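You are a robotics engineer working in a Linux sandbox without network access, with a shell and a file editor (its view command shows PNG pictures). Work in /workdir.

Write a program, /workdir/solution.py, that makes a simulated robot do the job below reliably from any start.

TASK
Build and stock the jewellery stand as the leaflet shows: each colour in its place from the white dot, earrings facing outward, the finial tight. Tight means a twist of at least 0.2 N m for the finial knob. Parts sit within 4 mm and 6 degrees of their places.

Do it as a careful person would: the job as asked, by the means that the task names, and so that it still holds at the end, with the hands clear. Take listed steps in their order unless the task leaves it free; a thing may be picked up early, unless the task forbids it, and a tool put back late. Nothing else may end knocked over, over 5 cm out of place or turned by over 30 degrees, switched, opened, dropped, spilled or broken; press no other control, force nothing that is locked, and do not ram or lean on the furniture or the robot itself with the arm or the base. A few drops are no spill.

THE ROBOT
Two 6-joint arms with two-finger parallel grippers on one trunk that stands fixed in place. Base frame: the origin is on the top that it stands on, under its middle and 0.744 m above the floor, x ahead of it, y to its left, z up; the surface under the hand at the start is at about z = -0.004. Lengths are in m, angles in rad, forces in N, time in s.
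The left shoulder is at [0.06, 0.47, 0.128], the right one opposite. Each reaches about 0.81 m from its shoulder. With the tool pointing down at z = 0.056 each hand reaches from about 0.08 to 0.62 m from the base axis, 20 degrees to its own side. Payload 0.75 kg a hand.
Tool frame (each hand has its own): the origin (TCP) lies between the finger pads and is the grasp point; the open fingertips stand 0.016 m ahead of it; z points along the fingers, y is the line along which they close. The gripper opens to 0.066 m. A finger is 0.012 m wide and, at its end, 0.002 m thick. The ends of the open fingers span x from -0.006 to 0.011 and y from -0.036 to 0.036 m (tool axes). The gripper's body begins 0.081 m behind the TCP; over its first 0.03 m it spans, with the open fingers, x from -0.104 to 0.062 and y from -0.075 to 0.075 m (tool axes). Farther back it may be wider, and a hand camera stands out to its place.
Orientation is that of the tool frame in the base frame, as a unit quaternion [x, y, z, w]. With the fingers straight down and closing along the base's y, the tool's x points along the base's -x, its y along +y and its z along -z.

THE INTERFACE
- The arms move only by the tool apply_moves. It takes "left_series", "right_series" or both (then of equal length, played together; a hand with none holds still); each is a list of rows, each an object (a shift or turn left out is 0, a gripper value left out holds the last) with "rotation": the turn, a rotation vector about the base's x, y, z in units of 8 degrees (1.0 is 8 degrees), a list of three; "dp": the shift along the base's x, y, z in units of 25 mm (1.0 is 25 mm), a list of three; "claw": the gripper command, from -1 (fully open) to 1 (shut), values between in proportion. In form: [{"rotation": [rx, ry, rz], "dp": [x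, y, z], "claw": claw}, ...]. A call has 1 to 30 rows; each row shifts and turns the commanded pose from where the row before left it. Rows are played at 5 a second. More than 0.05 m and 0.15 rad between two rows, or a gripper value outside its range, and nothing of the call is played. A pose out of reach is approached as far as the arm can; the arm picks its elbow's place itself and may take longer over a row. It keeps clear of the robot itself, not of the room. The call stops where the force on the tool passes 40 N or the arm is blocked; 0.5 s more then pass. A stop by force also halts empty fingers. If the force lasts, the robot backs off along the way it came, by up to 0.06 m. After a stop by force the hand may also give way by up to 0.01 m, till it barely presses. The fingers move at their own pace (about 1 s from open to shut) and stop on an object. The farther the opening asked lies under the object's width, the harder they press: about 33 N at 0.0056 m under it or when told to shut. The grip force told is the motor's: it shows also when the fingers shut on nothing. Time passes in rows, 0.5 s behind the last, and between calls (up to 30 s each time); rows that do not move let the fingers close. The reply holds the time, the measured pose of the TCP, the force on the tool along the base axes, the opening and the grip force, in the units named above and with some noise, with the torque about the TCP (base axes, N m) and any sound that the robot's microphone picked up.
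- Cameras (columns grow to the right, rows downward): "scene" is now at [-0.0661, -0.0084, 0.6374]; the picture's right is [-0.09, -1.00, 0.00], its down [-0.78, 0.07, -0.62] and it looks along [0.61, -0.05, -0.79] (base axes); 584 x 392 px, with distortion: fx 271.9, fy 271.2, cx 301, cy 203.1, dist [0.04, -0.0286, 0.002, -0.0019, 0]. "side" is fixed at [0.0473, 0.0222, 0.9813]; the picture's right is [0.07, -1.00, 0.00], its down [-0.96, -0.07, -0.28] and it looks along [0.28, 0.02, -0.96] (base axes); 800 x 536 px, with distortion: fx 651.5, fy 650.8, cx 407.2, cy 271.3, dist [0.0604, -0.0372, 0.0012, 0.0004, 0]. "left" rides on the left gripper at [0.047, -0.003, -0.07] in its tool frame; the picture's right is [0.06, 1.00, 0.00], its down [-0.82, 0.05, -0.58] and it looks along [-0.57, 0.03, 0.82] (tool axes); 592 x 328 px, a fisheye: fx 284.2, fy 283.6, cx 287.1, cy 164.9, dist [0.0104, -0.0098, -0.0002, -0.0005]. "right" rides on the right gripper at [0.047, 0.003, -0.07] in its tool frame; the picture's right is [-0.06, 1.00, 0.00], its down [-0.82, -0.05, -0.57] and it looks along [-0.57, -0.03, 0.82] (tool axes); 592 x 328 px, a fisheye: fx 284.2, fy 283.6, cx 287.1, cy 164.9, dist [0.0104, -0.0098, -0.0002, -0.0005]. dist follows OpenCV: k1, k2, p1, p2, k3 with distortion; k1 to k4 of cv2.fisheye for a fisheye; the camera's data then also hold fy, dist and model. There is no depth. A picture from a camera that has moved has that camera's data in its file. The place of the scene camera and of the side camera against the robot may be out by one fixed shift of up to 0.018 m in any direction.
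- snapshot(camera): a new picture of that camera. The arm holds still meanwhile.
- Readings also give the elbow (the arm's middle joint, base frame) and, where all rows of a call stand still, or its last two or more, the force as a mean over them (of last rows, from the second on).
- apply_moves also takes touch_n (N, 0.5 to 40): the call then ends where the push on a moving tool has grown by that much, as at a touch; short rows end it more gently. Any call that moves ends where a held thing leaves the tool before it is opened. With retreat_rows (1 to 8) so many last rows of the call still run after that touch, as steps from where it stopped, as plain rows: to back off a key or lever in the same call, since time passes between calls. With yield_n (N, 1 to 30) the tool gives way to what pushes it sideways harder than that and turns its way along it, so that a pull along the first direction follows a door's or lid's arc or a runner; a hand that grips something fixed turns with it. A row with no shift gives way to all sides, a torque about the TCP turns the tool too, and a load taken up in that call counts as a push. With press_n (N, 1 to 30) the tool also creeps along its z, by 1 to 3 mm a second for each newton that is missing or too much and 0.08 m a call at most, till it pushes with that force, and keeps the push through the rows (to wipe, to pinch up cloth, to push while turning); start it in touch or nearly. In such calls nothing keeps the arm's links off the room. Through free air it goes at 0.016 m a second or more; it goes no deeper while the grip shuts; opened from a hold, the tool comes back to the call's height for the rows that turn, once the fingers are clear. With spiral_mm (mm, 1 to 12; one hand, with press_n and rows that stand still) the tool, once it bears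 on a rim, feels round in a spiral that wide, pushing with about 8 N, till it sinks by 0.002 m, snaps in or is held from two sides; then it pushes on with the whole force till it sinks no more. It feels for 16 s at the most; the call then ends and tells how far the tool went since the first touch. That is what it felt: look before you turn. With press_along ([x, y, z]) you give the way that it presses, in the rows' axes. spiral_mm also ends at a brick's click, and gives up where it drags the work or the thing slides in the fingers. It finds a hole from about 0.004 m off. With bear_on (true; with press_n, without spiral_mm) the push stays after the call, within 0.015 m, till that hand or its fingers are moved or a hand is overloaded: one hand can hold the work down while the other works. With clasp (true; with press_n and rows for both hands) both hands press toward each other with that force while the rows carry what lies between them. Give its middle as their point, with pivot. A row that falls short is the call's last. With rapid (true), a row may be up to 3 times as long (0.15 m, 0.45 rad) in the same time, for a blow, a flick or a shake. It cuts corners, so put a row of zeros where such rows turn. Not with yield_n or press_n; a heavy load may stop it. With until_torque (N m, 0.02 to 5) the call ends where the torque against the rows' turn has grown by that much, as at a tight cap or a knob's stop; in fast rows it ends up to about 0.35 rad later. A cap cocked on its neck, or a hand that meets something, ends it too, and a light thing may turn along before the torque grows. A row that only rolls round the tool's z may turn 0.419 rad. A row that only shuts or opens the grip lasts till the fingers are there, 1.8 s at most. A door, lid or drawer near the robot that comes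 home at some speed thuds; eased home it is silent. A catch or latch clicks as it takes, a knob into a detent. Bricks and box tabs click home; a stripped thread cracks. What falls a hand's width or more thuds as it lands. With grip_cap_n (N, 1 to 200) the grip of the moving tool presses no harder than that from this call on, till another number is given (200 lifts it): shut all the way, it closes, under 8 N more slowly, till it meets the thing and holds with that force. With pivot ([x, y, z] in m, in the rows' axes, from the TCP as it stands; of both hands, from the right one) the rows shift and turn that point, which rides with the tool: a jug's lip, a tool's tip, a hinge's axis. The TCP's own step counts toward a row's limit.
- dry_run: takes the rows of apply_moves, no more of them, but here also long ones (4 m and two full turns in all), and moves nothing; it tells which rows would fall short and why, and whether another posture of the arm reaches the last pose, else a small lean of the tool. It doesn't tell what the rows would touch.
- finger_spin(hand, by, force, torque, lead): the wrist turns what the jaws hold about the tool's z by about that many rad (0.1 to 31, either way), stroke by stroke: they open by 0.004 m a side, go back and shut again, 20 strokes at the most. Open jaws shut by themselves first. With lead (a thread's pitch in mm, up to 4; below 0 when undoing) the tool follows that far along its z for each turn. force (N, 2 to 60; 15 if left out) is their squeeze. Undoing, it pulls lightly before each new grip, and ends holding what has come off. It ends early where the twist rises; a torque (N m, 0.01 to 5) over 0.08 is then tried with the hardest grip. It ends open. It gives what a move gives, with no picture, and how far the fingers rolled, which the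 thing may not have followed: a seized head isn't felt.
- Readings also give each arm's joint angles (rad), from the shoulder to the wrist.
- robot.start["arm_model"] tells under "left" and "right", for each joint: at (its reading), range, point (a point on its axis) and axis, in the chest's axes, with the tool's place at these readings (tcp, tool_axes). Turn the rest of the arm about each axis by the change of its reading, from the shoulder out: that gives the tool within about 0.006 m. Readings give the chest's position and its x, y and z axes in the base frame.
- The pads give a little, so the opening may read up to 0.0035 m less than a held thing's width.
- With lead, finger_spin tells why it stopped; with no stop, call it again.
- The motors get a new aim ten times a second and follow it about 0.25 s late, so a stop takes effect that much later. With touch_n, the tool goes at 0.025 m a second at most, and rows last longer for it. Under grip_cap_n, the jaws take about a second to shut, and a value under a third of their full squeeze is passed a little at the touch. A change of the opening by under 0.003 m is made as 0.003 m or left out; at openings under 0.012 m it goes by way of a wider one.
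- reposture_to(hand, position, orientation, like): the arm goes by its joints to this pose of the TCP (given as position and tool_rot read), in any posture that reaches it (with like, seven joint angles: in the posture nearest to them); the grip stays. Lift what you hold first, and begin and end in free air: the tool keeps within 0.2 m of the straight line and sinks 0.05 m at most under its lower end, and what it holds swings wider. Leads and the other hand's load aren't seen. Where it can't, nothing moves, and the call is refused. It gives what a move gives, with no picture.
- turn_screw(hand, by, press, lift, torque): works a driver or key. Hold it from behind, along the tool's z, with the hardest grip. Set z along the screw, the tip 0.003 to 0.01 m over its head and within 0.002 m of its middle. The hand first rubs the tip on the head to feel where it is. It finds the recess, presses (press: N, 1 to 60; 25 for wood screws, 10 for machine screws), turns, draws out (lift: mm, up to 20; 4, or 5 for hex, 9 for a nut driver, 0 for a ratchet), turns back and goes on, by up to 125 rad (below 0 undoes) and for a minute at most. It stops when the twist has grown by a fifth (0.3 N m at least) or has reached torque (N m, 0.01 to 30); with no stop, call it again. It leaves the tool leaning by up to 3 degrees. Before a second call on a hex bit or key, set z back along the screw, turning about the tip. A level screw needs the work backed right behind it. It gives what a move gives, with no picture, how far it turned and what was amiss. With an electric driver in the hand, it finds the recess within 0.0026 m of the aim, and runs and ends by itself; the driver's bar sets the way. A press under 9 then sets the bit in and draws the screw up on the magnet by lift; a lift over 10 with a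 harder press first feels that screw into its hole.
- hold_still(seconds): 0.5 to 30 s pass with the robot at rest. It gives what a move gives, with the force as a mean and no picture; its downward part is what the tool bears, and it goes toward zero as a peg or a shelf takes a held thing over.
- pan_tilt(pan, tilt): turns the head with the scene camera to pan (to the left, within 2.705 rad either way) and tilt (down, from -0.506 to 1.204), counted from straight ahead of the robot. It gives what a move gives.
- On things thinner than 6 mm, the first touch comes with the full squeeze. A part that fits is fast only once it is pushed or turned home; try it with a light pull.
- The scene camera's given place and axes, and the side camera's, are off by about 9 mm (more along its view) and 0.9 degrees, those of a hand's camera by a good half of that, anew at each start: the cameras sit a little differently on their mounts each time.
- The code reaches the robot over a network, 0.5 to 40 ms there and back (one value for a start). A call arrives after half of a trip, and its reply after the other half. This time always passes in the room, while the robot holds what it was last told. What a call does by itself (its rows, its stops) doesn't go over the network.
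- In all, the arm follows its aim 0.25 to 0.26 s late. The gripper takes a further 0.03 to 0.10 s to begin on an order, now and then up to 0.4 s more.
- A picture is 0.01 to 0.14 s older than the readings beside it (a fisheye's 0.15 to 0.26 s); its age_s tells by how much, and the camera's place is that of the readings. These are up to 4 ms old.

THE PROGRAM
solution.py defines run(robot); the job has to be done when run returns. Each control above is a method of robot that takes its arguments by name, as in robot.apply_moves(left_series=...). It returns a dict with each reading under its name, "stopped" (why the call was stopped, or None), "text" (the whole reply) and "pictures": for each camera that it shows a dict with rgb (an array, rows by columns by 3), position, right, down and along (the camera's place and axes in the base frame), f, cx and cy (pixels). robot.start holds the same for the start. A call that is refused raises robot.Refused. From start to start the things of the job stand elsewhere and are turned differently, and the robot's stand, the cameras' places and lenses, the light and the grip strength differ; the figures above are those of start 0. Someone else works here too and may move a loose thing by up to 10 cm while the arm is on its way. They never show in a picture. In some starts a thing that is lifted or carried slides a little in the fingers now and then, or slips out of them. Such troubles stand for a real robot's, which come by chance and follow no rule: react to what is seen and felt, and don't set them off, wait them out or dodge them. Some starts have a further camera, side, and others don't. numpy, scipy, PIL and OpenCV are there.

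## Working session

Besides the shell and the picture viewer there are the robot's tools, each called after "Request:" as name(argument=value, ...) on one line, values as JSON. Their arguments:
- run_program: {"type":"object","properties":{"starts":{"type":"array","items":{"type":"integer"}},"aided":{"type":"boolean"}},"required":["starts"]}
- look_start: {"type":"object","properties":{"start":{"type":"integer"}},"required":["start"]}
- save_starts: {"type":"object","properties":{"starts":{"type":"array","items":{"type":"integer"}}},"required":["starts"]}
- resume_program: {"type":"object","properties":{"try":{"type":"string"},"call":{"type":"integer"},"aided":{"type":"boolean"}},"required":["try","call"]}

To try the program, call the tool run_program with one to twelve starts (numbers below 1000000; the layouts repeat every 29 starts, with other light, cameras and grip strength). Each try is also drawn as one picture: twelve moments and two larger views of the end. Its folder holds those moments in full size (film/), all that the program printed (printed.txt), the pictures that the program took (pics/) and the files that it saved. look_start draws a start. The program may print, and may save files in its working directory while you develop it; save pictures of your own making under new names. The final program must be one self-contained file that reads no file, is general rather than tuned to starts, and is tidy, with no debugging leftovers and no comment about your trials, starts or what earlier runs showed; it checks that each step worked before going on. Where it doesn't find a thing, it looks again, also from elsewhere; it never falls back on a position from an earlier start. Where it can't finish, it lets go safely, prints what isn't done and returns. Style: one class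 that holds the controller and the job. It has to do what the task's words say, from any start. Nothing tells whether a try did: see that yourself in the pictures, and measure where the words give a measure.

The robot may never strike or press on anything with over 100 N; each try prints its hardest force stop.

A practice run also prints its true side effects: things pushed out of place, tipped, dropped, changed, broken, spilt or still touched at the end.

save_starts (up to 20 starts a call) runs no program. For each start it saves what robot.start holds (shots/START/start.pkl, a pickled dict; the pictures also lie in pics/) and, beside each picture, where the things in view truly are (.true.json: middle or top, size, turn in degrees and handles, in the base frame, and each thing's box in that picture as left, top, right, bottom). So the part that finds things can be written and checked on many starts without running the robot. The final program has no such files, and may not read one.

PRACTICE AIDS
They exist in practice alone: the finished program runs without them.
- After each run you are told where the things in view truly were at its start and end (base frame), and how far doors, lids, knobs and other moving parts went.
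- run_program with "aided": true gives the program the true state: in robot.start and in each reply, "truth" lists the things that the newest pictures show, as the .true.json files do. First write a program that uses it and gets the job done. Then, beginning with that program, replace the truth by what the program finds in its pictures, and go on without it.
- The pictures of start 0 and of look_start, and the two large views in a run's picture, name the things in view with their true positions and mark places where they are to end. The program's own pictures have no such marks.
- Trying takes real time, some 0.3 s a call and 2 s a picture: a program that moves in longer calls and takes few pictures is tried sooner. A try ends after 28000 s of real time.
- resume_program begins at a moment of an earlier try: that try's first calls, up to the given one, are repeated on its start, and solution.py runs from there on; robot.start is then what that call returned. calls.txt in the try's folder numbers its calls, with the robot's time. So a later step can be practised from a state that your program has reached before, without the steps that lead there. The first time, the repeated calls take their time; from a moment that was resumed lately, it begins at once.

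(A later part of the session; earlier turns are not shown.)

```bash
cd /workdir/dev && cat src/1_geom.py src/2_shapes.py
```

```text
"""Builds and stocks the jewellery stand.

The parts are found and measured by fitting the edges of their shapes to camera pictures.
One Kalman filter holds their poses together with the errors of the arms and cameras.
Each part is looked at before it is taken, in the fingers, and again once it is let go.
"""
from contextlib import contextmanager, suppress
from itertools import islice
from types import SimpleNamespace as Record

import cv2
import numpy as np
from scipy.optimize import linear_sum_assignment
from scipy.spatial.transform import Rotation

MM, DEG = 1e-3, np.pi / 180
UP = np.array([0.0, 0.0, 1.0])


# Poses are 4 x 4 matrices; these helpers take single ones or stacks of them.

def norm(v):
    return np.sqrt(np.einsum("...i,...i", v, v))


def unit(v):
    return v / (norm(v)[..., None] + 1e-12)


def frame(p=(0, 0, 0), R=np.eye(3)):
    p = np.asarray(p, float)
    M = np.zeros(np.broadcast_shapes(p.shape[:-1], R.shape[:-2]) + (4, 4))
    M[..., :3, :3], M[..., :3, 3], M[..., 3, 3] = R, p, 1
    return M


def turn(axis, angle):
    i, j = (axis + 1) % 3, (axis + 2) % 3
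    M = np.zeros(np.shape(angle) + (4, 4)) + np.eye(4)
    M[..., i, i] = M[..., j, j] = np.cos(angle)
    M[..., j, i], M[..., i, j] = np.sin(angle), -np.sin(angle)
    return M


def motion(x):
    """The pose for a shift and a rotation vector, given as six numbers."""
    x = np.array(x, float)
    R = Rotation.from_rotvec(x[..., 3:].reshape(-1, 3)).as_matrix()
    return frame(x[..., :3], R.reshape(x.shape[:-1] + (3, 3)))


def twist(M):
    """The shift and rotation vector of a pose."""
    w = Rotation.from_matrix(M[..., :3, :3].reshape(-1, 3, 3)).as_rotvec()
    return np.concatenate([M[..., :3, 3], w.reshape(M.shape[:-2] + (3,))], -1)


def inverse(M):
    R = np.swapaxes(M[..., :3, :3], -1, -2)
    return frame(-(R @ M[..., :3, 3:])[..., 0], R)


def carry(M, points):
    """Points (n x 3) moved by a pose, or by each pose of a stack."""
    return points @ np.swapaxes(M[..., :3, :3], -1, -2) + M[..., None, :3, 3]


def heading(v):
    return np.arctan2(v[..., 1], v[..., 0])


def lean(M):
    return np.arccos(np.clip(M[..., 2, 2], -1, 1))


# The arm: waist, shoulder, elbow, forearm roll, wrist pitch and wrist roll.

JOINTS = [0, 1, 3, 4, 5, 6]
UPPER_ARM, CRANK, FOREARM, HAND = 0.30594, 0.1974, 0.3, 0.1998
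LOWER = np.array([-1.9, -1.3, 0.5, -2.7, 0.2, -2.95])
UPPER = np.array([1.9, 1.17, 2.95, 2.7, 2.12, 2.95])
WEIGHTS = (0, 0, 8, 8.3, 0, 3.2)
GIVE = np.array([0, 3.4, 1.7, 12, 8, 0]) * 1e-3
FRICTION_LAG = np.array([2.5, 15.5, 7.5, 2, 3.5, 3]) * 1e-3
WIDEST = 0.066
PAD = np.array([4, 0, 10.5]) * MM
HEAD = np.array([-0.1, 0, 0.6])
PARKED = np.array([-0.1, -0.55, 1.7, 0, 1.8, 0])

# Balls (x, y, z, radius in mm) that cover a shut finger and the rest of the hand.
FINGER_BALLS = np.array([[1, 1.2, 13.5, 2], [7.5, 1.2, 13.5, 2], [-1, 3, 6, 3], [8, 3, 6, 3], [-3, 5.5, -3, 5],
                         [8, 6, -3, 5], [-6, 9, -15, 7], [9, 9, -15, 7], [-10, 13, -30, 10], [9, 13, -30, 10],
                         [-16, 16, -50, 14], [13, 16, -50, 14], [-18, 16, -70, 15], [10, 16, -70, 15]]) * MM
HAND_BALLS = np.array([[0, -55, -103, 27], [0, -20, -103, 27], [0, 20, -103, 27], [0, 55, -103, 27],
                       [50, 0, -79, 14], [40, 0, -100, 15], [-80, 0, -103, 30], [-45, 0, -125, 22],
                       [0, 0, -140, 40], [0, 0, -195, 55]]) * MM


def links(shoulder, q):
    """The frames of the six links for joint angles q; the last one is the tool's."""
    q = np.moveaxis(np.asarray(q, float), -1, 0)
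    waist = shoulder @ turn(2, q[0])
    upper = waist @ turn(1, q[1] + CRANK)
    fore = upper @ frame(UP * UPPER_ARM) @ turn(1, q[2] - CRANK)
    wrist = fore @ frame(UP * FOREARM) @ turn(2, q[3])
    hand = wrist @ turn(1, q[4])
    return [waist, upper, fore, wrist, hand, hand @ frame(UP * HAND) @ turn(2, q[5])]


def joints(M):
    """Joint angles for tool poses in the shoulder's axes, elbow up. A pose out of reach gives angles out of range."""
    wrist = M[..., :3, 3] - HAND * M[..., :3, 2]
    d, waist = norm(wrist), heading(wrist)
    slope = np.arccos(wrist[..., 2] / d)
    spare = UPPER_ARM ** 2 - FOREARM ** 2
    upper = slope - np.arccos(np.clip((d * d + spare) / (2 * UPPER_ARM * d), -1, 1)) - CRANK
    fore = slope + np.arccos(np.clip((d * d - spare) / (2 * FOREARM * d), -1, 1))
    R = turn(1, -fore) @ turn(2, -waist) @ M
    roll = np.arctan2(R[..., 2, 1], -R[..., 2, 0])
    return np.stack([waist, upper, fore - upper, heading(R[..., :3, 2]), lean(R), roll], -1)


def slack(q):
    """How far the joints are from the nearest limit."""
    return np.minimum(q - LOWER, UPPER - q).min(-1)


def droop(q):
    """How far the joints give way under the arm's weight."""
    frames = links(np.eye(4), q[..., None, :] + np.eye(7, 6, -1) * 1e-4)
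    energy = sum(weight * M[..., 2, 3] for weight, M in zip(WEIGHTS, frames))
    return GIVE * (energy[..., :1] - energy[..., 1:]) / 1e-4


def approaches(tilts, ways=range(0, 360, 15)):
    """Tool orientations: fingers down, turned several ways, and tilted about the closing line (degrees)."""
    return turn(2, np.array(ways) * DEG)[:, None] @ turn(1, np.pi + np.array(tilts) * DEG)


def raised(tool, height):
    """A tool pose drawn back as nearly upward as the fingers' faces allow."""
    return frame(unit(UP - tool[..., :3, 1] * tool[..., 2:3, 1]) * height) @ tool
# Shapes, in mm at nominal size, standing on z = 0. A solid is a box (1, half x, half y, z0, z1) or a
# frustum (0, r0, r1, z0, z1). An edge sample is (point, tangent, polarity, length); polarity 1 marks
# the rim of a darker patch and -1 that of a lighter one.

def line(a, b, step, polarity=0):
    a, b = np.array(a, float), np.array(b, float)
    n = int(np.ceil(norm(b - a) / step))
    t = (np.arange(n)[:, None] + 0.75) / (n + 0.5)
    return np.c_[a + (b - a) * t, np.tile(np.r_[unit(b - a), polarity, norm(b - a) / n], (n, 1))]


def circle(r, z, step, polarity=0):
    n = max(10, int(2 * np.pi * r / step))
    a, one = (np.arange(n) + 0.5) * 2 * np.pi / n, np.ones(n)
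    return np.c_[r * np.cos(a), r * np.sin(a), z * one, -np.sin(a), np.cos(a), 0 * one,
                 polarity * one, 2 * np.pi * r / n * one]


def oblong(x, y, z, step, polarity=0):
    corners = [(-x, -y, z), (x, -y, z), (x, y, z), (-x, y, z)]
    return np.vstack([line(corners[k - 1], corners[k], step, polarity) for k in range(4)])


def around(edges, radius, angles):
    """Copies of edges, set out at a radius in several directions."""
    places = turn(2, np.array(angles) * DEG) @ frame((radius, 0, 0))
    return np.vstack([np.c_[carry(M, edges[:, :3]), edges[:, 3:6] @ M[:3, :3].T, edges[:, 6:]] for M in places])


def shape(step, folds, turned=(), boxes=(), marks=(), crease=0.3):
    """A shape that looks the same in so many turns about its z; 24 stands for a round one."""
    solids, edges, flanks = [(1, *box) for box in boxes], list(marks), [np.zeros((0, 8))]
    for x, y, z0, z1 in boxes:
        edges += [oblong(x, y, z, step) for z in (z0, z1)]
        edges += [line((a, b, z0), (a, b, z1), step) for a in (-x, x) for b in (-y, y)]
    for profile in turned:
        slopes = np.r_[0, heading(np.diff(profile, axis=0)), np.pi]
        edges += [circle(r, z, step) for (r, z), bend in zip(profile, np.diff(slopes)) if bend > 0.5]
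        for (r0, z0), (r1, z1) in zip(profile, profile[1:]):
            if z1 > z0:
                solids.append((0, r0, r1, z0, z1))
                flanks.append(line((r0, 0, z0), (r1, 0, z1), step))
    solids, metres = np.array(solids) * [1, MM, MM, MM, MM], [MM, MM, MM, 1, 1, 1, 1, MM]
    reach = np.where(solids[:, 0], norm(solids[:, 1:3]), solids[:, 1:3].max(1))
    return Record(solids=solids, edges=np.vstack(edges) * metres, flanks=np.vstack(flanks) * metres,
                  folds=folds, crease=crease, height=solids[:, 4].max(), radius=reach.max())


RACK_GRID = [(x, y) for x in (-72.4, 0, 72.4) for y in (-24, 24)]
SHAPES = {
    "base": shape(6, 6, [[(98.6, 1.8), (98.8, 25.5)]],
                  marks=[around(oblong(2, 20.9, 24.5, 4, 1), 71.9, range(0, 360, 60)), oblong(9.35, 9.35, 24.5, 3.3, 1)]),
    "post": shape(3, 4, [[(16, 18), (16, 21.5), (11, 30.5), (11, 91), (16, 99.5), (16, 103)], [(3, 191), (3, 200.7)]],
                  [(9, 9, 0, 18), (6.1, 6.1, 103, 191)]),
    "tier": shape(4, 4, [[(58.5, 1.8), (58.5, 12.1), (13, 12.1), (13, 62)]],
                  marks=[oblong(6.3, 6.3, 62, 2.7, 1), around(circle(4.2, 12.1, 3, 1), 43.9, range(45, 360, 90))]),
    "cone": shape(2, 24, [[(3.8, 0), (3.8, 10), (12.45, 10), (12.45, 16), (7.6, 16), (7.6, 25), (5.6, 46.5), (3.1, 50)]]),
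    "ring": shape(2, 24, [[(11.65, 0), (11.65, 10)]], marks=[circle(8.9, 10, 2)], crease=1.5),
    "sign": shape(3, 2, boxes=[(46, 11, 0, 26)], marks=[oblong(6.3, 6.3, 26, 2.3, 1)]),
    "card": shape(2, 1, boxes=[(20, 1.5, 0, 60)],
                  marks=[line((x, -1.5, z), (x, 1.5, z), 2) for x in (-20, 20) for z in (0, 60)] * 2),
    "finial": shape(2, 24, [[(9.8, 0), (9.8, 9.6), (8.5, 12), (13.4, 14.7), (13.4, 23.6), (4, 31.2)]]),
    "rack": shape(5, 2, boxes=[(105, 42.3, 0, 19)],
                  marks=[line((x - 20, y, 65), (x + 20, y, 65), 5) for x, y in RACK_GRID]),
    "block": shape(5, 2, boxes=[(82, 50, 0, 23.6)]),
    "trunk": shape(50, 24, [[(62, 0), (62, 20), (50, 20), (50, 70)]]),
    "neck": shape(50, 24, [[(28, 0), (28, 380)]]),
    "pedestal": shape(50, 4, [[(70, 0), (70, 160)]], [(105, 105, 0, 50)]),
}
RING_RIM, RING_HOLE = (circle(r, 10, 3)[:, :3] * MM for r in (10.2, 8.9))
DOT = around(circle(3, 26.5, 2), 88.9, [270])[:, :3] * MM
RACK_SLOTS = frame(np.array([(x, y, 5) for x, y in RACK_GRID]) * MM)
CARD_HEAD = line((-14, 0, 53), (14, 0, 53), 3)[:, :3] * MM
EARRINGS = np.array([(x, -3, z) for x in (-10, -7, 7, 10) for z in (31, 34, 37)]) * MM


def leaflet(size):
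    grid = [line((x, -1, 8), (x, -1, 256 * size), 15) for x in (-65 * size, 65 * size)]
    grid += [line((-192 * size, -1, z * size), (192 * size, -1, z * size), 15) for z in (89, 173, 256)]
    board = shape(15, 1, boxes=[(199 * size, 1, 0, 290 * size)], marks=grid, crease=0.8)
    return board, turn(2, -90 * DEG) @ turn(0, -27 * DEG), 60 * DEG


def tipped(kind, axis, angle, period):
    M = turn(axis, angle * DEG) @ frame(-UP * SHAPES[kind].height / 2)
    return SHAPES[kind], frame(-UP * carry(M, SHAPES[kind].edges[:, :3])[:, 2].min()) @ M, period * DEG


# The ways in which each kind may rest on the table: its shape, its pose, and the range of turns to search.
RESTS = {kind: [(form, frame(), 2 * np.pi / form.folds)] for kind, form in SHAPES.items()}
RESTS["leaflet"] = [leaflet(1.055 ** k) for k in range(5)]
RESTS["block"] += [tipped("block", axis, 90, 180) for axis in (0, 1)]
RESTS["cone"] += [tipped("cone", 1, 102.5, 360)]
RESTS["post"] += [tipped("post", 1, 90, 360)]
RESTS["card"] = [tipped("card", 0, -90, 180)]


def outline(form, eye):
    """The edge samples of a shape, with the flanks of its round solids as seen from eye."""
    r, _, z, dr, _, dz, polarity, length = np.tile(form.flanks, (2, 1)).T
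    graze = (r + dr / dz * (eye[2] - z)) / (norm(eye[:2]) + 1e-9)
    a = heading(eye) + np.repeat([-1, 1], len(form.flanks)) * np.arccos(np.clip(graze, -1, 1))
    c, s = np.cos(a), np.sin(a)
    return np.vstack([form.edges, np.c_[r * c, r * s, z, dr * c, dr * s, dz, polarity, length * (abs(graze) < 0.97)]])


def corners(solid):
    is_box, a, b, z0, z1 = solid
    if is_box:
        return np.array([(x, y, z) for x in (-a, a) for y in (-b, b) for z in (z0, z1)])
    return np.vstack([circle(a, z0, a / 2), circle(b, z1, b / 2)])[:, :3]


def blocked(solids, p, d, skin=0.1 * MM):
    """Which of the segments from p to p + d pass through one of the solids."""
    is_box, a, b, z0, z1 = solids.T[..., None]
    d = np.where(abs(d) < 1e-9, 1e-9, d)

    def between(k, low, high, t0, t1):
        u, v = (low + skin - p[:, k]) / d[:, k], (high - skin - p[:, k]) / d[:, k]
        return np.maximum(t0, np.minimum(u, v)), np.minimum(t1, np.maximum(u, v))

    t0, t1 = between(2, z0, z1, 0, 1)
    enter, leave = between(1, -b, b, *between(0, -a, a, t0, t1))
    speed, taper = norm(d[:, :2]), (b - a) / (z1 - z0)
    nearest = -(p[:, :2] * d[:, :2]).sum(1) / speed ** 2
    miss, growth = norm(p[:, :2] + d[:, :2] * nearest[:, None]), taper * d[:, 2]
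    t = np.clip(nearest + growth * miss / speed / np.sqrt(np.maximum(speed ** 2 - growth ** 2, 1e-18)), t0, t1)
    inside = np.hypot(miss, speed * (t - nearest)) < a + taper * (p[:, 2] - z0) + growth * t - skin
    return np.where(is_box, enter < leave, (t0 < t1) & inside).any(0)


def distance(solids, points):
    """The distance of each point from the nearest of the solids."""
    x, y, z = np.moveaxis(points, -1, 0)
    r, best = np.hypot(x, y), np.inf
    for is_box, a, b, z0, z1 in solids:
        level = np.clip(z, z0, z1)
        if is_box:
            aside = np.hypot(np.maximum(abs(x) - a, 0), np.maximum(abs(y) - b, 0))
        else:
            aside = np.maximum(r - a - (b - a) * (level - z0) / (z1 - z0), 0)
        best = np.minimum(best, aside ** 2 + (z - level) ** 2)
    return np.sqrt(best)
```

```bash
cd /workdir/dev && cat src/3_vision.py src/3z_job.py
```

```text
# Pictures. A view is a picture with its lens, its gradients and the mask of what it shows freely.

FINGER_EDGE = np.array([[-11.9, 2.85, -15], [-1.2, -0.1, 14.6], [9.2, -0.1, 14.6], [16.5, 19.3, -25]])
FINGER_HULL = np.vstack([FINGER_EDGE, [[-30, 6, -66], [-30, 26, -66], [25, 5, -43], [25, 26, -43], [26, 26, -68]]]) * MM


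def project(view, X):
    """Pixels of points given in the camera's axes."""
    k = view.dist
    if view.fisheye:
        r = norm(X[..., :2]) + 1e-12
        t = np.arctan2(r, X[..., 2])
        s = np.minimum(t * t, 1.6)
        flat = X[..., :2] * (t * (1 + s * (k[0] + s * (k[1] + s * (k[2] + s * k[3])))) / r)[..., None]
    else:
        a, b = np.moveaxis(np.clip(X[..., :2] / np.maximum(X[..., 2:], 1e-6), -5, 5), -1, 0)
        s = np.minimum(a * a + b * b, 2.2)
        gain = 1 + s * (k[0] + s * (k[1] + s * k[4])) + 2 * k[2] * b + 2 * k[3] * a
        flat = np.stack([a * gain + k[3] * s, b * gain + k[2] * s], -1)
    return flat * view.focal + view.centre


def sample(image, pixels):
    flat = np.asarray(pixels, np.float32).reshape(-1, 2)
    padded = np.vstack([flat, np.zeros((1024 - len(flat) % 1024, 2), np.float32)])
    values = cv2.remap(image, padded.reshape(-1, 1024, 2), None, cv2.INTER_LINEAR)
    return values.reshape((-1,) + image.shape[2:])[:len(flat)].reshape(pixels.shape[:-1] + image.shape[2:])


def camera_pose(picture):
    u, _, v = np.linalg.svd(np.stack([picture["right"], picture["down"], picture["along"]], 1))
    return frame(picture["position"], u @ v)


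def gradient(colour, *order):
    """A picture's slope. Changes of hue count double, as shadows do not make them."""
    slope, hue = cv2.Scharr(colour, -1, *order) / 32, unit(cv2.GaussianBlur(colour, (0, 0), 1.5) + 8)
    return 2.2 * slope - 1.2 * hue * np.einsum("ijk,ijk->ij", slope, hue)[..., None]


def make_view(picture):
    colour = cv2.GaussianBlur(np.asarray(picture["rgb"], np.float32), (0, 0), 0.6)
    free = np.zeros(colour.shape[:2], np.uint8)
    free[2:-2, 2:-2] = 255
    view = Record(fisheye=picture.get("model") == "fisheye", dist=picture.get("dist", [0] * 5),
                  focal=np.array([picture["f"], picture.get("fy", picture["f"])]),
                  centre=np.array([picture["cx"], picture["cy"]]), colour=colour, free=free,
                  du=gradient(colour, 1, 0), dv=gradient(colour, 0, 1))
    if view.fisheye:
        rows, columns = np.indices(free.shape)
        free[np.hypot(columns - view.centre[0], rows - view.centre[1]) > view.focal[0]] = 0
    return view


def silhouette(view, bodies):
    """The mask of convex bodies, each given by its corners in the camera's axes."""
    mask, t = np.zeros_like(view.free), np.linspace(0, 0.5, 4)[:, None, None, None]
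    for body in bodies:
        points = body * t + body[:, None] * (1 - t)
        points = points[unit(points)[..., 2] > 0.3]
        if len(points):
            cv2.fillConvexPoly(mask, cv2.convexHull(project(view, points).round().astype(np.int32)), 1)
    return mask


def grown(mask, margin):
    return cv2.dilate(mask, np.ones((2 * margin + 1,) * 2)) > 0


def tint(colours):
    """Two numbers for the hue and, with little weight, one for the brightness."""
    return np.log(np.add(colours, 8)) @ np.array([[1, 0, 0.07], [-1, 0.7, 0.07], [0, -0.7, 0.07]])


def standing_out(view, mask):
    """How well, from 0 to 1, a patch differs in colour from what lies round it."""
    free = view.free > 0
    inner, outer = tint(view.colour[free & (mask > 0)]), tint(view.colour[free & grown(mask, 5) & ~grown(mask, 2)])
    if min(len(inner), len(outer)) < 9:
        return 0
    inner, outer = (norm(pixels - np.median(outer, 0)) for pixels in (inner, outer))
    limit = 0.45 * np.percentile(inner, 70)
    return np.mean(inner > limit) * np.mean(outer < limit) ** 2


def grain(view):
    """Edge directions as vectors of twice the angle, of about even length along the crests of edges."""
    uu, vv, uv = (np.einsum("ijk,ijk->ij", a, b) for a, b in ((view.du,) * 2, (view.dv,) * 2, (view.du, view.dv)))
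    power, angle = uu + vv, np.arctan2(2 * uv, uu - vv) / 2
    pixels, across = np.indices(power.shape[::-1]).T, 2 * np.dstack([np.cos(angle), np.sin(angle)])
    crest = (view.free > 0) & (power > np.maximum(sample(power, pixels + across), sample(power, pixels - across)))
    return np.dstack([uu - vv, 2 * uv]) * (crest / (power + 30) * 1.5)[..., None]


def trace(view, M, edges):
    """Pixels, normals and pixel lengths of edge samples for poses M in the camera's axes."""
    pixels = project(view, carry(M, edges[:, :3]))
    run = (project(view, carry(M, edges[:, :3] + 1e-5 * edges[:, 3:6])) - pixels) / 1e-5
    return pixels, unit(run)[..., ::-1] * [-1, 1], norm(run) * edges[:, 7]


def visible(form, M, screens=()):
    """The edges to be seen of a shape at M. Screens are (solids, pose) that may stand in the way.

    Creases have a weight of their own against marks and the outline."""
    eye = inverse(M)[:3, 3]
    edges = outline(form, eye)
    p = edges[:, :3] + abs(edges[:, 6:7]) * UP * 1.2 * MM
    edges[blocked(form.solids, p, unit(p - eye) * 5 * MM) & (edges[:, 6] == 0), 7] *= form.crease
    edges[blocked(form.solids, p, eye - p), 7] = 0
    for solids, pose in screens:
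        A = inverse(pose) @ M
        edges[blocked(solids, carry(A, p), (eye - p) @ A[:3, :3].T), 7] = 0
    return edges[edges[:, 7] > 0]


def nearest_edges(view, pixels, normals, polarity, reach):
    """For each sample, the offset along its normal of the likeliest edge, and that edge's strength."""
    offsets = np.arange(-reach - 1, reach + 1.01, 0.5)
    probes = pixels[:, None] + normals[:, None] * offsets[:, None]
    slope = sample(view.du, probes) * normals[:, None, :1] + sample(view.dv, probes) * normals[:, None, 1:]
    size = norm(slope) * (slope.sum(2) * polarity[:, None] >= 0)
    inner = size[:, 2:-2]
    merit = np.sqrt(inner) * (inner >= size[:, 1:-3]) * (inner > size[:, 3:-1])
    merit *= np.exp(-0.5 * (offsets[2:-2] / reach) ** 2)
    row, k = np.arange(len(size)), merit.argmax(1) + 2
    a, b, c = size[row, k - 2], size[row, k], size[row, k + 2]
    offset = offsets[k] + np.clip(0.5 * (a - c) / np.minimum(a - 2 * b + c, -1e-6), -0.5, 0.5)
    found = (merit.max(1) > 0) & (sample(view.free, probes[row, k]) == 255)
    return offset, found * b * b / (b * b + 25)


def agreement(directions, pixels, normals, length):
    """How well edge samples, in each of several placings, lie along a picture's edges."""
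    wanted = np.c_[normals[:, 0] ** 2 - normals[:, 1] ** 2, 2 * normals.prod(1)] * length[:, None]
    return np.tensordot(sample(directions, pixels), wanted) / length.sum()


def rough_fit(view, edges, M, root, rng):
    """Searches the likely poses M @ motion(root @ u) for the one whose edges lie best; gives u."""
    edges = edges[::1 + len(edges) // 110]
    pixels, normals, length = trace(view, M, edges)
    flow = (project(view, carry(M @ motion(root.T * 1e-3), edges[:, :3])) - pixels) / 1e-3
    across = (flow * normals).sum(2)
    power, axes = np.linalg.eigh(across * length @ across.T / length.sum())
    spread = np.sqrt(np.maximum(power, 1e-9))
    best = np.zeros((1, 6))
    for width, blur in ((np.inf, 2.5), (4, 1.5), (1.5, 0.8)):
        if spread.max() > blur:
            sigma = np.minimum(1.3, width / spread) * (spread > 0.5 * blur)
            count = int(np.clip(np.prod(1 + 3 * sigma * spread / blur), 600, 7000))
            tries = np.resize(best, (count, 6)) + rng.normal(size=(count, 6)) * sigma @ axes.T
            blurred = cv2.GaussianBlur(view.grain, (0, 0), blur)
            scores = agreement(blurred, pixels + np.tensordot(tries, flow, 1), normals, length)
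            best = tries[np.argsort(0.003 * (tries ** 2).sum(1) - scores)[:int(2 * blur ** 2)]]
    return best[0]


def fit(view, form, M, spread, screens, rng):
    """Fits a shape, expected at M with covariance spread, to a view.

    Gives the twist from M, its information, and the share of the expected edges that are there."""
    def shown(pose):
        edges = visible(form, pose, screens)
        return edges[sample(view.free, project(view, carry(pose, edges[:, :3]))) == 255]

    edges, root = shown(M), np.linalg.cholesky(spread)
    if len(edges) < 10:
        return Record(share=0, length=0, surprise=0, twist=np.zeros(6))
    u = rough_fit(view, edges, M, root, rng)
    for k, reach in enumerate((3, 2, 2, 1.5, 1.5)):
        poses = M @ motion((u + np.eye(7, 6, -1) * 1e-3) @ root.T)
        edges = shown(poses[0]) if k in (0, 2) else edges
        if len(edges) < 10:
            return Record(share=0, length=0, surprise=0, twist=np.zeros(6))
        pixels, normals, length = trace(view, poses[0], edges)
        offset, strength = nearest_edges(view, pixels, normals, edges[:, 6], reach)
        A = ((project(view, carry(poses[1:], edges[:, :3])) - pixels) * normals).sum(2) / 1e-3
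        trust, step = strength * length * 4 / np.sqrt(length.sum() + 50), np.zeros(6)
        for width in (1, 0.6, 0.45):
            weight = trust / (1 + ((offset - step @ A) / (width * reach)) ** 2) ** 2
            information = A * weight @ A.T
            step = np.linalg.solve(information + np.eye(6), A @ (weight * offset) - u)
        u = u + step
    there = strength * np.exp(-(offset - step @ A) ** 2)
    whiten = np.linalg.inv(root)
    return Record(twist=root @ u, information=whiten.T @ information @ whiten, surprise=norm(u),
                  share=there @ length / length.sum(), length=length.sum())


def table_grid(step):
    """Points over the part of the table that the arms can reach."""
    return np.mgrid[step / 2 - 0.05:0.7 + step / 2:step, step / 2 - 0.58:0.55 + step / 2:step, 0:1].reshape(3, -1).T


def spin(view, form, M):
    """The turn about its z that lays a round shape's holes best on dark patches."""
    marks, turns = form.edges[form.edges[:, 6] != 0], turn(2, np.linspace(-np.pi, np.pi, 60) / form.folds)
    pixels, normals, length = trace(view, M @ turns, marks)
    slope = sample(view.du, pixels).sum(2) * normals[..., 0] + sample(view.dv, pixels).sum(2) * normals[..., 1]
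    return turns[(slope * length * (sample(view.free, pixels) > 0)).sum(1).argmax()]


def sweep(view, form, table, rest, period, far):
    """Searches a whole view for a shape that rests on the table, whose pose in the camera's axes is given.

    Yields the likeliest poses on the table, best first, each with its covariance."""
    eye = inverse(table)[:3, 3]
    reach = norm(carry(rest, form.edges[:, :3])[:, :2]).max()
    blur = np.clip(0.06 * reach * view.focal[0] / eye[2], 0.7, 4)
    step, tile = 1.8 * blur * eye[2] / view.focal[0], 0.3 * eye[2]
    yaws = np.linspace(-period / 2, period / 2, int(0.7 * period * reach / step) + 1, endpoint=False)
    offsets = np.mgrid[-tile / 2:tile / 2:step, -tile / 2:tile / 2:step, 0:1].reshape(3, -1).T
    blurred, spots = cv2.GaussianBlur(view.grain, (0, 0), blur), np.zeros((0, 5))
    for centre in table_grid(tile):
        if norm(centre - eye) > far:
            continue
        shifts = offsets[sample(view.free, project(view, carry(table, centre + offsets))) > 0]
        scores = []
        for M in table @ frame(centre) @ turn(2, yaws) @ rest if len(shifts) else ():
            edges = visible(form, M)
            edges = edges[::1 + len(edges) // 60]
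            pixels, normals, length = trace(view, M, edges)
            flow = (project(view, carry(M, edges[:, :3]) + 1e-4 * table[:3, :3].T[:, None]) - pixels) / 1e-4
            scores.append(agreement(blurred, pixels + np.tensordot(shifts, flow, 1), normals, length))
        if scores:
            spots = np.vstack([spots, np.c_[centre + shifts, yaws[np.argmax(scores, 0)], np.max(scores, 0)]])
    while len(spots):
        spot = spots[spots[:, 4].argmax()]
        spots = spots[norm(spots[:, :3] - spot[:3]) > 4.5 * step]
        pose = frame(spot[:3]) @ turn(2, spot[3]) @ rest
        shifts = np.vstack([np.hypot(0.7 * step, 1.5 * MM) * np.eye(2, 3), 0.045 * eye[2] * (eye - spot[:3])]) @ pose[:3, :3]
        spread = np.diag([0.5 * MM] * 3 + [0.7 * DEG] * 3) ** 2
        spread[:3, :3] += shifts.T @ shifts
        spread[3:, 3:] += np.outer(rest[2, :3], rest[2, :3]) * (1.5 * step / reach) ** 2
        yield pose, spread
# The job, as the leaflet shows it. Angles count from the base's x, with the white dot at 270 degrees.

LARGE = {"leaflet": 1, "base": 1, "block": 1, "rack": 1, "tier": 1, "sign": 1, "post": 1}
SMALL = {"cone": 4, "ring": 4, "finial": 1}
NEAR = 0.33
CARD_COLOURS = {"green": (75, 130, 50), "blue": (45, 85, 150), "purple": (105, 50, 130),
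                "yellow": (205, 165, 30), "orange": (210, 105, 25), "red": (175, 35, 35)}
RING_COLOURS = {"yellow": (215, 175, 65), "red": (180, 60, 45), "teal": (85, 120, 103), "white": (230, 215, 195)}


def grasp(height, width, tilts, ways=range(0, 360, 15), edgewise=False):
    """A way to hold a part: the height and its width there (mm), and the tool's orientations (degrees).

    Edgewise, the fingertips pinch a thin part lightly and reach no farther than to its far face."""
    turns = approaches(sorted({sign * tilt for tilt in tilts for sign in (-1, 1)}), ways)
    pads = frame((UP * height - 6.8 * edgewise * np.sign(turns[..., :3, 2]) * [0, 1, 0]) * MM) @ turns
    return Record(height=height * MM, width=width * MM, pads=pads, edgewise=edgewise, round=len(ways) > 4)


GRASPS = {"card": [grasp(56.5, 3, range(0, 61, 10), (0, 180)),
                   *(grasp(height, 40, range(30, 151, 10), (90, 270), True) for height in (50, 10))],
          "post": [grasp(170, 12.2, range(0, 131, 10), range(0, 360, 90))],
          "tier": [grasp(50, 26, range(0, 91, 10))],
          "cone": [grasp(29, 14.8, range(0, 111, 10)), grasp(13, 24.9, range(120, 161, 10))],
          "ring": [grasp(8.5, 23.3, range(0, 81, 10))],
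          "sign": [grasp(16, 22, range(0, 81, 10), (0, 180))],
          "finial": [grasp(21, 26.8, range(0, 161, 10))]}
PECKS = np.array([(0, 0, 0)] + [0.55 * MM * np.sqrt(k) * turn(2, 2.4 * k)[:3, 0] for k in range(24)])
CLEAR = 0.013

# The sign of the hand's tilt at which its camera does not show a long part's foot.
BLIND_TILT = {"card": 1, "post": -1}


def part(kind, colour, parent, angle, radius, height, depth):
    """A part: its kind and colour, what it sits on, its place there (degrees, mm), and how deep it goes in."""
    place = turn(2, angle * DEG) @ frame((radius * MM, 0, height * MM)) @ turn(2, 90 * DEG * (kind == "card"))
    return Record(kind=kind, colour=colour, parent=parent, place=place, depth=depth * MM,
                  name=colour + " " + kind if colour else kind)


PEGS = (135, 45, 315, 225)
PARTS = [*(part("card", colour, "base", a, 71.9, 10.2, 15) for colour, a in zip(CARD_COLOURS, (60, 120, 180, 0, 300, 240))),
         part("post", None, "base", 0, 0, 6.5, 18),
         part("tier", None, "post", 0, 0, 102.6, 88.4),
         *(part("cone", None, "tier", a, 43.9, 1.8, 10) for a in PEGS),
         *(part("ring", colour, "tier", a, 43.9, 17.8, 34) for colour, a in zip(RING_COLOURS, PEGS)),
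         part("sign", None, "post", 0, 0, 165.2, 26),
         part("finial", None, "post", 0, 0, 196, 4.8)]

# The finial: the way that its thread draws it down, and the twist (N m) that must last while it is turned on.
THREAD, TIGHT = 0.0048, 0.23

# How far (mm, degrees) a thing may have been nudged on the table, or have slid in the fingers.
NUDGE, SLIDE = (5, 5, 0, 0, 0, 6), (3, 0.2, 3, 1, 8, 1)
PLAY = {"card": (0.6, 0.5, 0.4, 2.5, 0.7, 1), "ring": (0.9, 0.9, 0.5, 1, 1, 0), "finial": (0.7, 0.7, 2, 0.5, 0.5, 0)}
```

```bash
cd /workdir/dev && cat src/4_est.py src/5_move.py
```

```text
class Unfinished(Exception):
    """A step could not be done."""


class StandBuilder:
    """The controller and the job."""

    def __init__(self, robot):
        self.robot, self.reading = robot, robot.start
        self.rng = np.random.default_rng(0)
        self.state, self.covariance = np.zeros(0), np.zeros((0, 0))
        self.size = self.new_states([0.035])
        self.state[self.size] = 0.97
        self.table = Record(parent=None, index=self.new_states([0.008]))
        self.head = Record(parent=None, index=self.new_states([0.01] * 6 + [1 * DEG] * 3))
        self.arms = [self.new_arm(name) for name in ("left", "right")]
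        self.things, self.active, self.to_do, self.task = [], None, list(PARTS), None
        self.cells = table_grid(0.01)
        self.suspicion, self.hints = np.zeros(len(self.cells)), []
        self.new_thing("trunk", self.table, frame(), [0] * 6)
        self.new_thing("neck", self.table, turn(1, -11 * DEG), [0] * 6)
        for arm in self.arms:
            self.new_thing("pedestal", self.table, frame(arm.shoulder[:3, 3] * [1, 1, 0]), [0] * 6)

    # What is known: the filter and what the cameras tell it.

    def new_states(self, sigma):
        index = len(self.state) + np.arange(len(sigma))
        self.state = np.pad(self.state, (0, len(sigma)))
        self.covariance = np.pad(self.covariance, (0, len(sigma)))
        self.covariance[index, index] = np.square(sigma)
        return index

    def new_arm(self, name):
        """An arm; its states are the joints' offsets, its own mount and its camera's mount."""
        model = self.reading["arm_model"][name]
        mirror = np.sign(model["axis"][0][2])
        sigma = np.r_[[1 * DEG] * 3, [2.2 * DEG] * 3, [4 * MM] * 3, [0.5 * DEG] * 3, [4 * MM] * 3, [0.5 * DEG] * 3]
        arm = Record(name=name, parent=None, index=self.new_states(sigma), held=None, unsure=1,
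                     signs=np.array([mirror, 1, 1, mirror, 1, mirror]), q=None, mount=None,
                     shoulder=frame(np.add(model["point"][1], self.reading["chest position"])))
        self.read(arm)
        arm.command = arm.q - droop(arm.q)
        return arm

    def read(self, arm):
        """Takes over the newest readings; the tool's position refines the coarser joint angles."""
        q = np.array(self.reading[arm.name + "_joint angles"])[JOINTS] * arm.signs
        tips = links(arm.shoulder, q + np.eye(7, 6, -1) * 1e-4)[-1][:, :3, 3]
        J = (tips[1:] - tips[0]) / 1e-4
        q += J @ np.linalg.solve(J.T @ J + 0.01 * np.eye(3), self.reading[arm.name + "_position"] - tips[0])
        if arm.q is not None:
            self.covariance[arm.index[:6], arm.index[:6]] += 0.001 ** 2 * abs(q - arm.q)
        arm.q, arm.opening = q, self.reading[arm.name + "_opening"]
        arm.force = np.array(self.reading.get(arm.name + "_mean force", self.reading[arm.name + "_wrist_force"]))

    @property
    def scale(self):
        return self.state[self.size[0]]

    def links(self, arm, q, state=None):
        """Where an arm's links truly are at the joint readings q."""
        x = (self.state if state is None else state)[..., arm.index]
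        return links(arm.shoulder @ motion(x[..., 6:12]), q + x[..., :6])

    def joints(self, arm, pose):
        """The joint readings at which the tool truly has a pose."""
        x = self.state[arm.index]
        return joints(inverse(arm.shoulder @ motion(x[6:12])) @ pose) - x[:6]

    def pose(self, thing, state=None):
        """Where a thing, the table or an arm's tool truly is."""
        x = (self.state if state is None else state)[..., thing.index]
        if thing is self.table:
            return frame(x * UP)
        if thing.parent is None:
            return self.links(thing, thing.q, state)[-1]
        return self.pose(thing.parent, state) @ thing.pivot @ motion(x) @ thing.offset

    def eye(self, view, state=None):
        """Where the camera of a view truly was."""
        x = (self.state if state is None else state)[..., view.owner.index]
        if view.owner is self.head:
            return frame(x[..., :3]) @ view.mount @ motion(x[..., 3:])
        return self.links(view.owner, view.q, state)[-1] @ view.mount @ motion(x[..., 12:18])

    def attach(self, thing, parent, pose, sigma, pivot=None):
        """From now on the thing rides on parent; it is at pose, give or take sigma (mm, degrees) about pivot."""
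        pivot = frame(pose[:3, 3]) if pivot is None else pivot
        thing.parent, thing.pivot, thing.offset = parent, inverse(self.pose(parent)) @ pivot, inverse(pivot) @ pose
        self.state[thing.index] = self.covariance[thing.index] = self.covariance[:, thing.index] = 0
        self.doubt(thing, sigma)

    def doubt(self, thing, sigma):
        self.covariance[thing.index, thing.index] += (np.array(sigma) * np.repeat([MM, DEG], 3)) ** 2

    def new_thing(self, kind, parent, pose, sigma):
        thing = Record(kind=kind, form=RESTS[kind][0][0], index=self.new_states([0] * 6), colour=None,
                       evidence=0, seat=None, fitted=False, fallen=False)
        self.attach(thing, parent, pose, sigma)
        self.things.append(thing)
        return thing

    def snap(self, arm=None):
        """A new view from an arm's camera, or else from the head's."""
        name = arm.name if arm else "scene"
        picture = self.robot.snapshot(camera=name)["pictures"][name]
        view = make_view(picture)
        view.owner, view.mount, view.time = arm or self.head, camera_pose(picture), self.reading["time"]
        if arm:
            view.q, view.mount = arm.q, inverse(links(arm.shoulder, arm.q)[-1]) @ view.mount
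            if arm.mount is None and not self.measure_fingers(view):
                return view
            arm.mount = view.mount @ motion(self.state[arm.index[12:18]])
            finger = FINGER_HULL + [0, arm.opening / 2, 0]
            view.free[grown(silhouette(view, carry(inverse(arm.mount), [finger, finger * [1, -1, 1]])), 3)] = 0
        view.grain = grain(view)
        return view

    def measure_fingers(self, view):
        """The fingers in a hand camera's picture tell how the camera sits on its mount."""
        arm, edges = view.owner, []
        for side in (-1, 1):
            points = (FINGER_EDGE + [0, arm.opening / 2 / MM, 0]) * [1, side, 1]
            edges += [line(a, b, 1.5, -side) for a, b in zip(points, points[1:])]
        form = shape(9, 1, boxes=[(1, 1, -200, -199)], marks=edges)
        fingers = Record(kind="fingers", form=form, index=self.new_states([0] * 6))
        self.attach(fingers, arm, self.pose(arm), [0.25] * 6)
        view.grain = grain(view)
        return self.measure(view, fingers, 0.55)

    def match(self, view, thing):
        """Fits a thing to a view, within what the filter holds possible."""
        index, link = [self.size, view.owner.index], thing
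        while link:
            index, link = index + [link.index], link.parent
        index = np.unique(np.concatenate(index))
        states = np.tile(self.state, (len(index) + 1, 1))
        states[1 + np.arange(len(index)), index] += 1e-5
        M = inverse(self.eye(view, states)) @ self.pose(thing, states)
        if thing.kind != "fingers":
            M[:, :3, 3] /= states[:, self.size]
        J = twist(inverse(M[0]) @ M[1:]) / 1e-5
        cross = self.covariance[:, index] @ J
        spread = J.T @ cross[index] + np.diag(np.repeat([0.1 * MM, 0.1 * DEG], 3) ** 2)
        found = fit(view, thing.form, M[0], spread, self.screens(view, thing), self.rng)
        found.cross, found.spread, found.share = cross, spread, found.share * (found.surprise < 5)
        return found

    def measure(self, view, thing, least=0.45, moved=None):
        """Lets the filter learn from a thing in a view, if enough of its edges are there. Tells whether they are,
        or gives None if it is out of view.

        With moved, it also tries whether the thing, or what it stands on, has moved by about that much."""
        found = self.match(view, thing)
        if moved:
            before = self.covariance.copy()
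            self.doubt(self.root(thing), moved)
            other = self.match(view, thing)
            if other.share > max(found.share, least, 0.42) + 0.06:
                found = other
            else:
                self.covariance = before
        if found.share > least:
            self.state += found.cross @ np.linalg.solve(found.spread, found.twist)
            gain = np.linalg.solve(np.eye(6) + found.information @ found.spread, found.information)
            self.covariance -= found.cross @ (gain + gain.T) @ found.cross.T / 2
        return bool(found.share > least) if found.length else None

    def root(self, thing):
        """The thing that stands on the table, or is held, and carries this one."""
        return self.root(thing.parent) if thing.parent and thing.parent.parent else thing

    def as_seen(self, view, thing):
        """A thing's pose in a camera's axes, as if it had its nominal size."""
        M = inverse(self.eye(view)) @ self.pose(thing)
        M[:3, 3] /= self.scale
        return M

    def sized(self, pose):
        return frame(pose[..., :3, 3] * self.scale, pose[..., :3, :3])

    def screens(self, view, thing):
        """The things that may hide this one: their solids and their poses as seen."""
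        things = [thing] + [t for t in self.things if t is not thing]
        M = np.array([self.as_seen(view, t) for t in things])
        sizes = np.array([(t.form.radius, t.form.height / 2) for t in things])
        middles = M[:, :3, 3] + M[:, :3, 2] * sizes[:, 1:]
        widths = np.arcsin(np.minimum(norm(sizes) / norm(middles), 1))
        near = unit(middles) @ unit(middles[0]) > np.cos(widths + widths[0])
        return [(t.form.solids, A) for t, A, n in zip(things, M, near) if n and t is not thing]
    # Moving the arms.

    def balls(self, arm, q, gap):
        """Centres and radii of balls that cover an arm, and what it holds, at joint readings q."""
        _, upper, fore, _, _, tool = self.links(arm, q)
        finger = FINGER_BALLS + [0, gap / 2, 0, 0]
        hand = np.vstack([finger, finger * [1, -1, 1, 1], HAND_BALLS])
        if arm.held:
            edges = arm.held.form.edges
            points = carry(self.grip(arm), edges[::1 + len(edges) // 30, :3] * self.scale)
            hand = np.vstack([hand, np.c_[points, np.zeros(len(points))]])
        along = np.outer([0.05, 0.11, 0.17, 0.23, 0.29], UP)
        centres = [carry(tool, hand[:, :3]), carry(fore, along), carry(upper, along[2:])]
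        return np.concatenate(centres, -2), np.r_[hand[:, 3], [0.06] * 8]

    def room(self, arm, q, gap, ignore=(), floor=0.03, enough=0.04):
        """The free distance round an arm for each row of joint readings, up to enough."""
        centres, radii = self.balls(arm, q, gap)
        free = centres[..., 2] - radii - self.pose(self.table)[2, 3]
        free = np.where(free > 0, np.minimum(free - floor, enough), free - 0.03)
        for thing in self.things:
            if thing is not arm.held and all(thing is not t for t in ignore):
                M, form = self.pose(thing), thing.form
                near = norm(centres - M[:3, 3] - M[:3, 2] * form.height / 2) - radii < \
                    np.hypot(form.radius, form.height / 2) + enough
                near[..., -3:] &= thing.kind != "pedestal"
                points = carry(inverse(M), centres[near]) / self.scale
                gaps = distance(form.solids, points) * self.scale - np.broadcast_to(radii, near.shape)[near]
                free[near] = np.minimum(free[near], gaps)
        free, other = np.minimum(free, norm(centres - HEAD) - radii - 0.2), self.other(arm)
        for centre, radius in list(zip(*self.balls(other, PARKED * other.signs, WIDEST)))[::-3]:
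            free = np.minimum(free, norm(centres - centre) - radii - radius - 0.03)
        return free.min(-1)

    def other(self, arm):
        return self.arms[arm is self.arms[0]]

    def grip(self, arm):
        """The pose of the held thing in the tool's axes."""
        return inverse(self.pose(arm)) @ self.pose(arm.held)

    def play(self, arm, commands, gap=None, **options):
        """Commands a list of joint angles, a row each. Tells whether the call ran to its end."""
        poses = links(arm.shoulder, np.vstack([arm.command, *commands]))[-1]
        shifts, turns = np.diff(poses[:, :3, 3], axis=0), twist(poses[1:] @ inverse(poses[:-1]))[:, 3:]
        rows = []
        for shift, rotation in zip(shifts.round(8), turns.round(8)):
            n = int(max(norm(shift) / 0.049, norm(rotation) / 0.148)) + 1
            rows += [{"dp": list(shift / n / 0.025), "rotation": list(rotation / n / (8 * DEG))} for _ in range(n)]
        if gap is not None:
            rows[0]["claw"] = float(np.clip(1 - 2 * gap / WIDEST, -1, 1))
        for first in range(0, len(rows), 30):
            self.take(self.robot.apply_moves(**{arm.name + "_series": rows[first:first + 30]}, **options))
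            if self.reading["stopped"] or "out of reach" in self.reading["text"]:
                arm.command, arm.unsure = arm.q - droop(arm.q), 1
                self.check_hold(arm)
                return False
        arm.command = np.array(commands[-1])
        return True

    def take(self, reading):
        self.reading = reading
        for arm in self.arms:
            self.read(arm)

    def follow(self, arm, path, gap=None, free=True, **options):
        """Moves through a list of joint readings, allowing for the joints' droop and friction."""
        commands, last, lag = [], arm.q, 0
        for q in path:
            lag, last = np.clip(lag + (q - last) / 0.0015, -1, 1), q
            commands.append(q - droop(q) + lag * FRICTION_LAG)
        arrived = self.play(arm, commands + commands[-1:] * 3, gap, **options)
        if arrived and free:
            arm.command += arm.unsure * (arm.q - path[-1])
            arm.unsure = max(0.3, arm.unsure * 0.7)
        return arrived

    def straight(self, arm, start, goal, step):
        """Joint readings along a straight way of the tool between two poses."""
        move = twist(inverse(start) @ goal)
        count = int(max(norm(move[:3]), 0.15 * norm(move[3:])) / step) + 1
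        return self.joints(arm, start @ motion(np.outer(np.arange(1, count + 1) / count, move)))

    def slide(self, arm, goal, step=0.01, **options):
        """Moves the tool straight to a pose."""
        path = self.straight(arm, self.pose(arm), goal, step)
        if slack(path).min() < -0.1:
            raise Unfinished("the " + arm.name + " arm cannot reach")
        return self.follow(arm, path, **options)

    def spaced(self, arm, stops, step=0.04):
        """Joint angles along straight runs between stops, about step apart at the tool."""
        path = []
        for a, b in zip(stops, stops[1:]):
            poses = links(arm.shoulder, np.linspace(a, b, 7))[-1]
            moves = 6 * twist(inverse(poses[:-1]) @ poses[1:])
            count = max(norm(moves[:, :3]).max(), 0.29 * norm(moves[:, 3:]).max(), 0.2 * abs(b - a).max()) / step
            path += list(np.linspace(a, b, int(count) + 2)[1:])

    def travel(self, arm, goal, gap=None):
        """Goes through free air to the joint readings goal."""
        if self.active not in (None, arm):
            self.park()
        gap = None if arm.held else gap
        self.active, widest = arm, max(arm.opening, gap or 0)
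        ends = np.array([arm.q, goal])
        tips, rooms = self.links(arm, ends)[-1][:, :3, 3], self.room(arm, ends, widest)
        for attempt in range(200):
            detour = ends + self.rng.normal(size=(2, 6)) * 0.3 * (attempt > 6)
            detour[:, 1] -= 0.1 * (attempt % 7)
            stops = [ends[0], *np.clip(detour, LOWER, UPPER)[:2 * attempt], goal]
            path = self.spaced(arm, stops, 0.025)
            away = norm(self.links(arm, path)[-1][:, None, :3, 3] - tips)
            if (self.room(arm, path, widest) > np.minimum(0.035, (rooms - 0.004 + 0.15 * away).min(1))).all():
                break
        else:
            raise Unfinished("no free way for the " + arm.name + " arm")
        *path, before, _ = arm.q, *self.spaced(arm, stops)
        if not self.follow(arm, path[1:] + [goal + (before - goal) * rest for rest in (1, 0.4, 0.1, 0)], gap):
            raise Unfinished("the " + arm.name + " arm was stopped on its way")

    def park(self):
        """One arm works at a time; the other waits beside the table."""
        if self.active:
            self.travel(self.active, PARKED * self.active.signs)
        self.active = None

    def viewpoints(self, arm, point, distances):
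        """Joint readings, clear of everything, from which a hand's camera sees a point beyond the fingers."""
        sight = arm.mount[:3, 3] + np.outer(distances, [-np.sin(0.33), 0, np.cos(0.33)])
        poses = frame(point) @ approaches(np.arange(-60, 61, 10))[:, :, None] @ frame(-sight)
        q = self.joints(arm, poses.reshape(-1, 4, 4))
        q = q[slack(q) > 0.1]
        return q[self.room(arm, q, WIDEST) > 0.036]

    def look_at(self, point, distance, whim=0.0, side=(0, 0, 0)):
        """Takes a hand's camera to a slanting view of a point, from the given side if it can.

        With whim it picks the place more freely."""
        options = []
        for arm in self.arms:
            q = self.viewpoints(arm, point, distance * np.array([1, 1.2, 1.5]))
            rays = (self.links(arm, q)[-1] @ arm.mount)[:, :3, 3] - point
            cost = 4 * abs(np.arccos(unit(rays)[:, 2]) - 0.65) + 3 * norm(rays) / distance + 0.3 * norm(q - arm.q)
            cost += 0.1 / slack(q) + whim * self.rng.random(len(q)) + 3 * self.hidden(point + 0.12 * rays, rays)
            cost += 3 * bool(arm.held) - 5 * unit(rays * [1, 1, 0]) @ side
            options += [(c, arm, joints) for c, joints in zip(cost, q)]
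        if not options:
            raise Unfinished("no view of the place at %.2f, %.2f" % tuple(point[:2]))
        _, arm, q = min(options, key=lambda option: option[0])
        self.travel(arm, q, WIDEST)
        return self.snap(arm)

    def hidden(self, points, rays):
        """Which of the rays from these points are blocked by some thing."""
        result = np.zeros(len(rays), bool)
        for thing in self.things:
            M = inverse(self.pose(thing)) / self.scale
            result |= blocked(thing.form.solids, carry(M, points), rays @ M[:3, :3].T)
        return result
```

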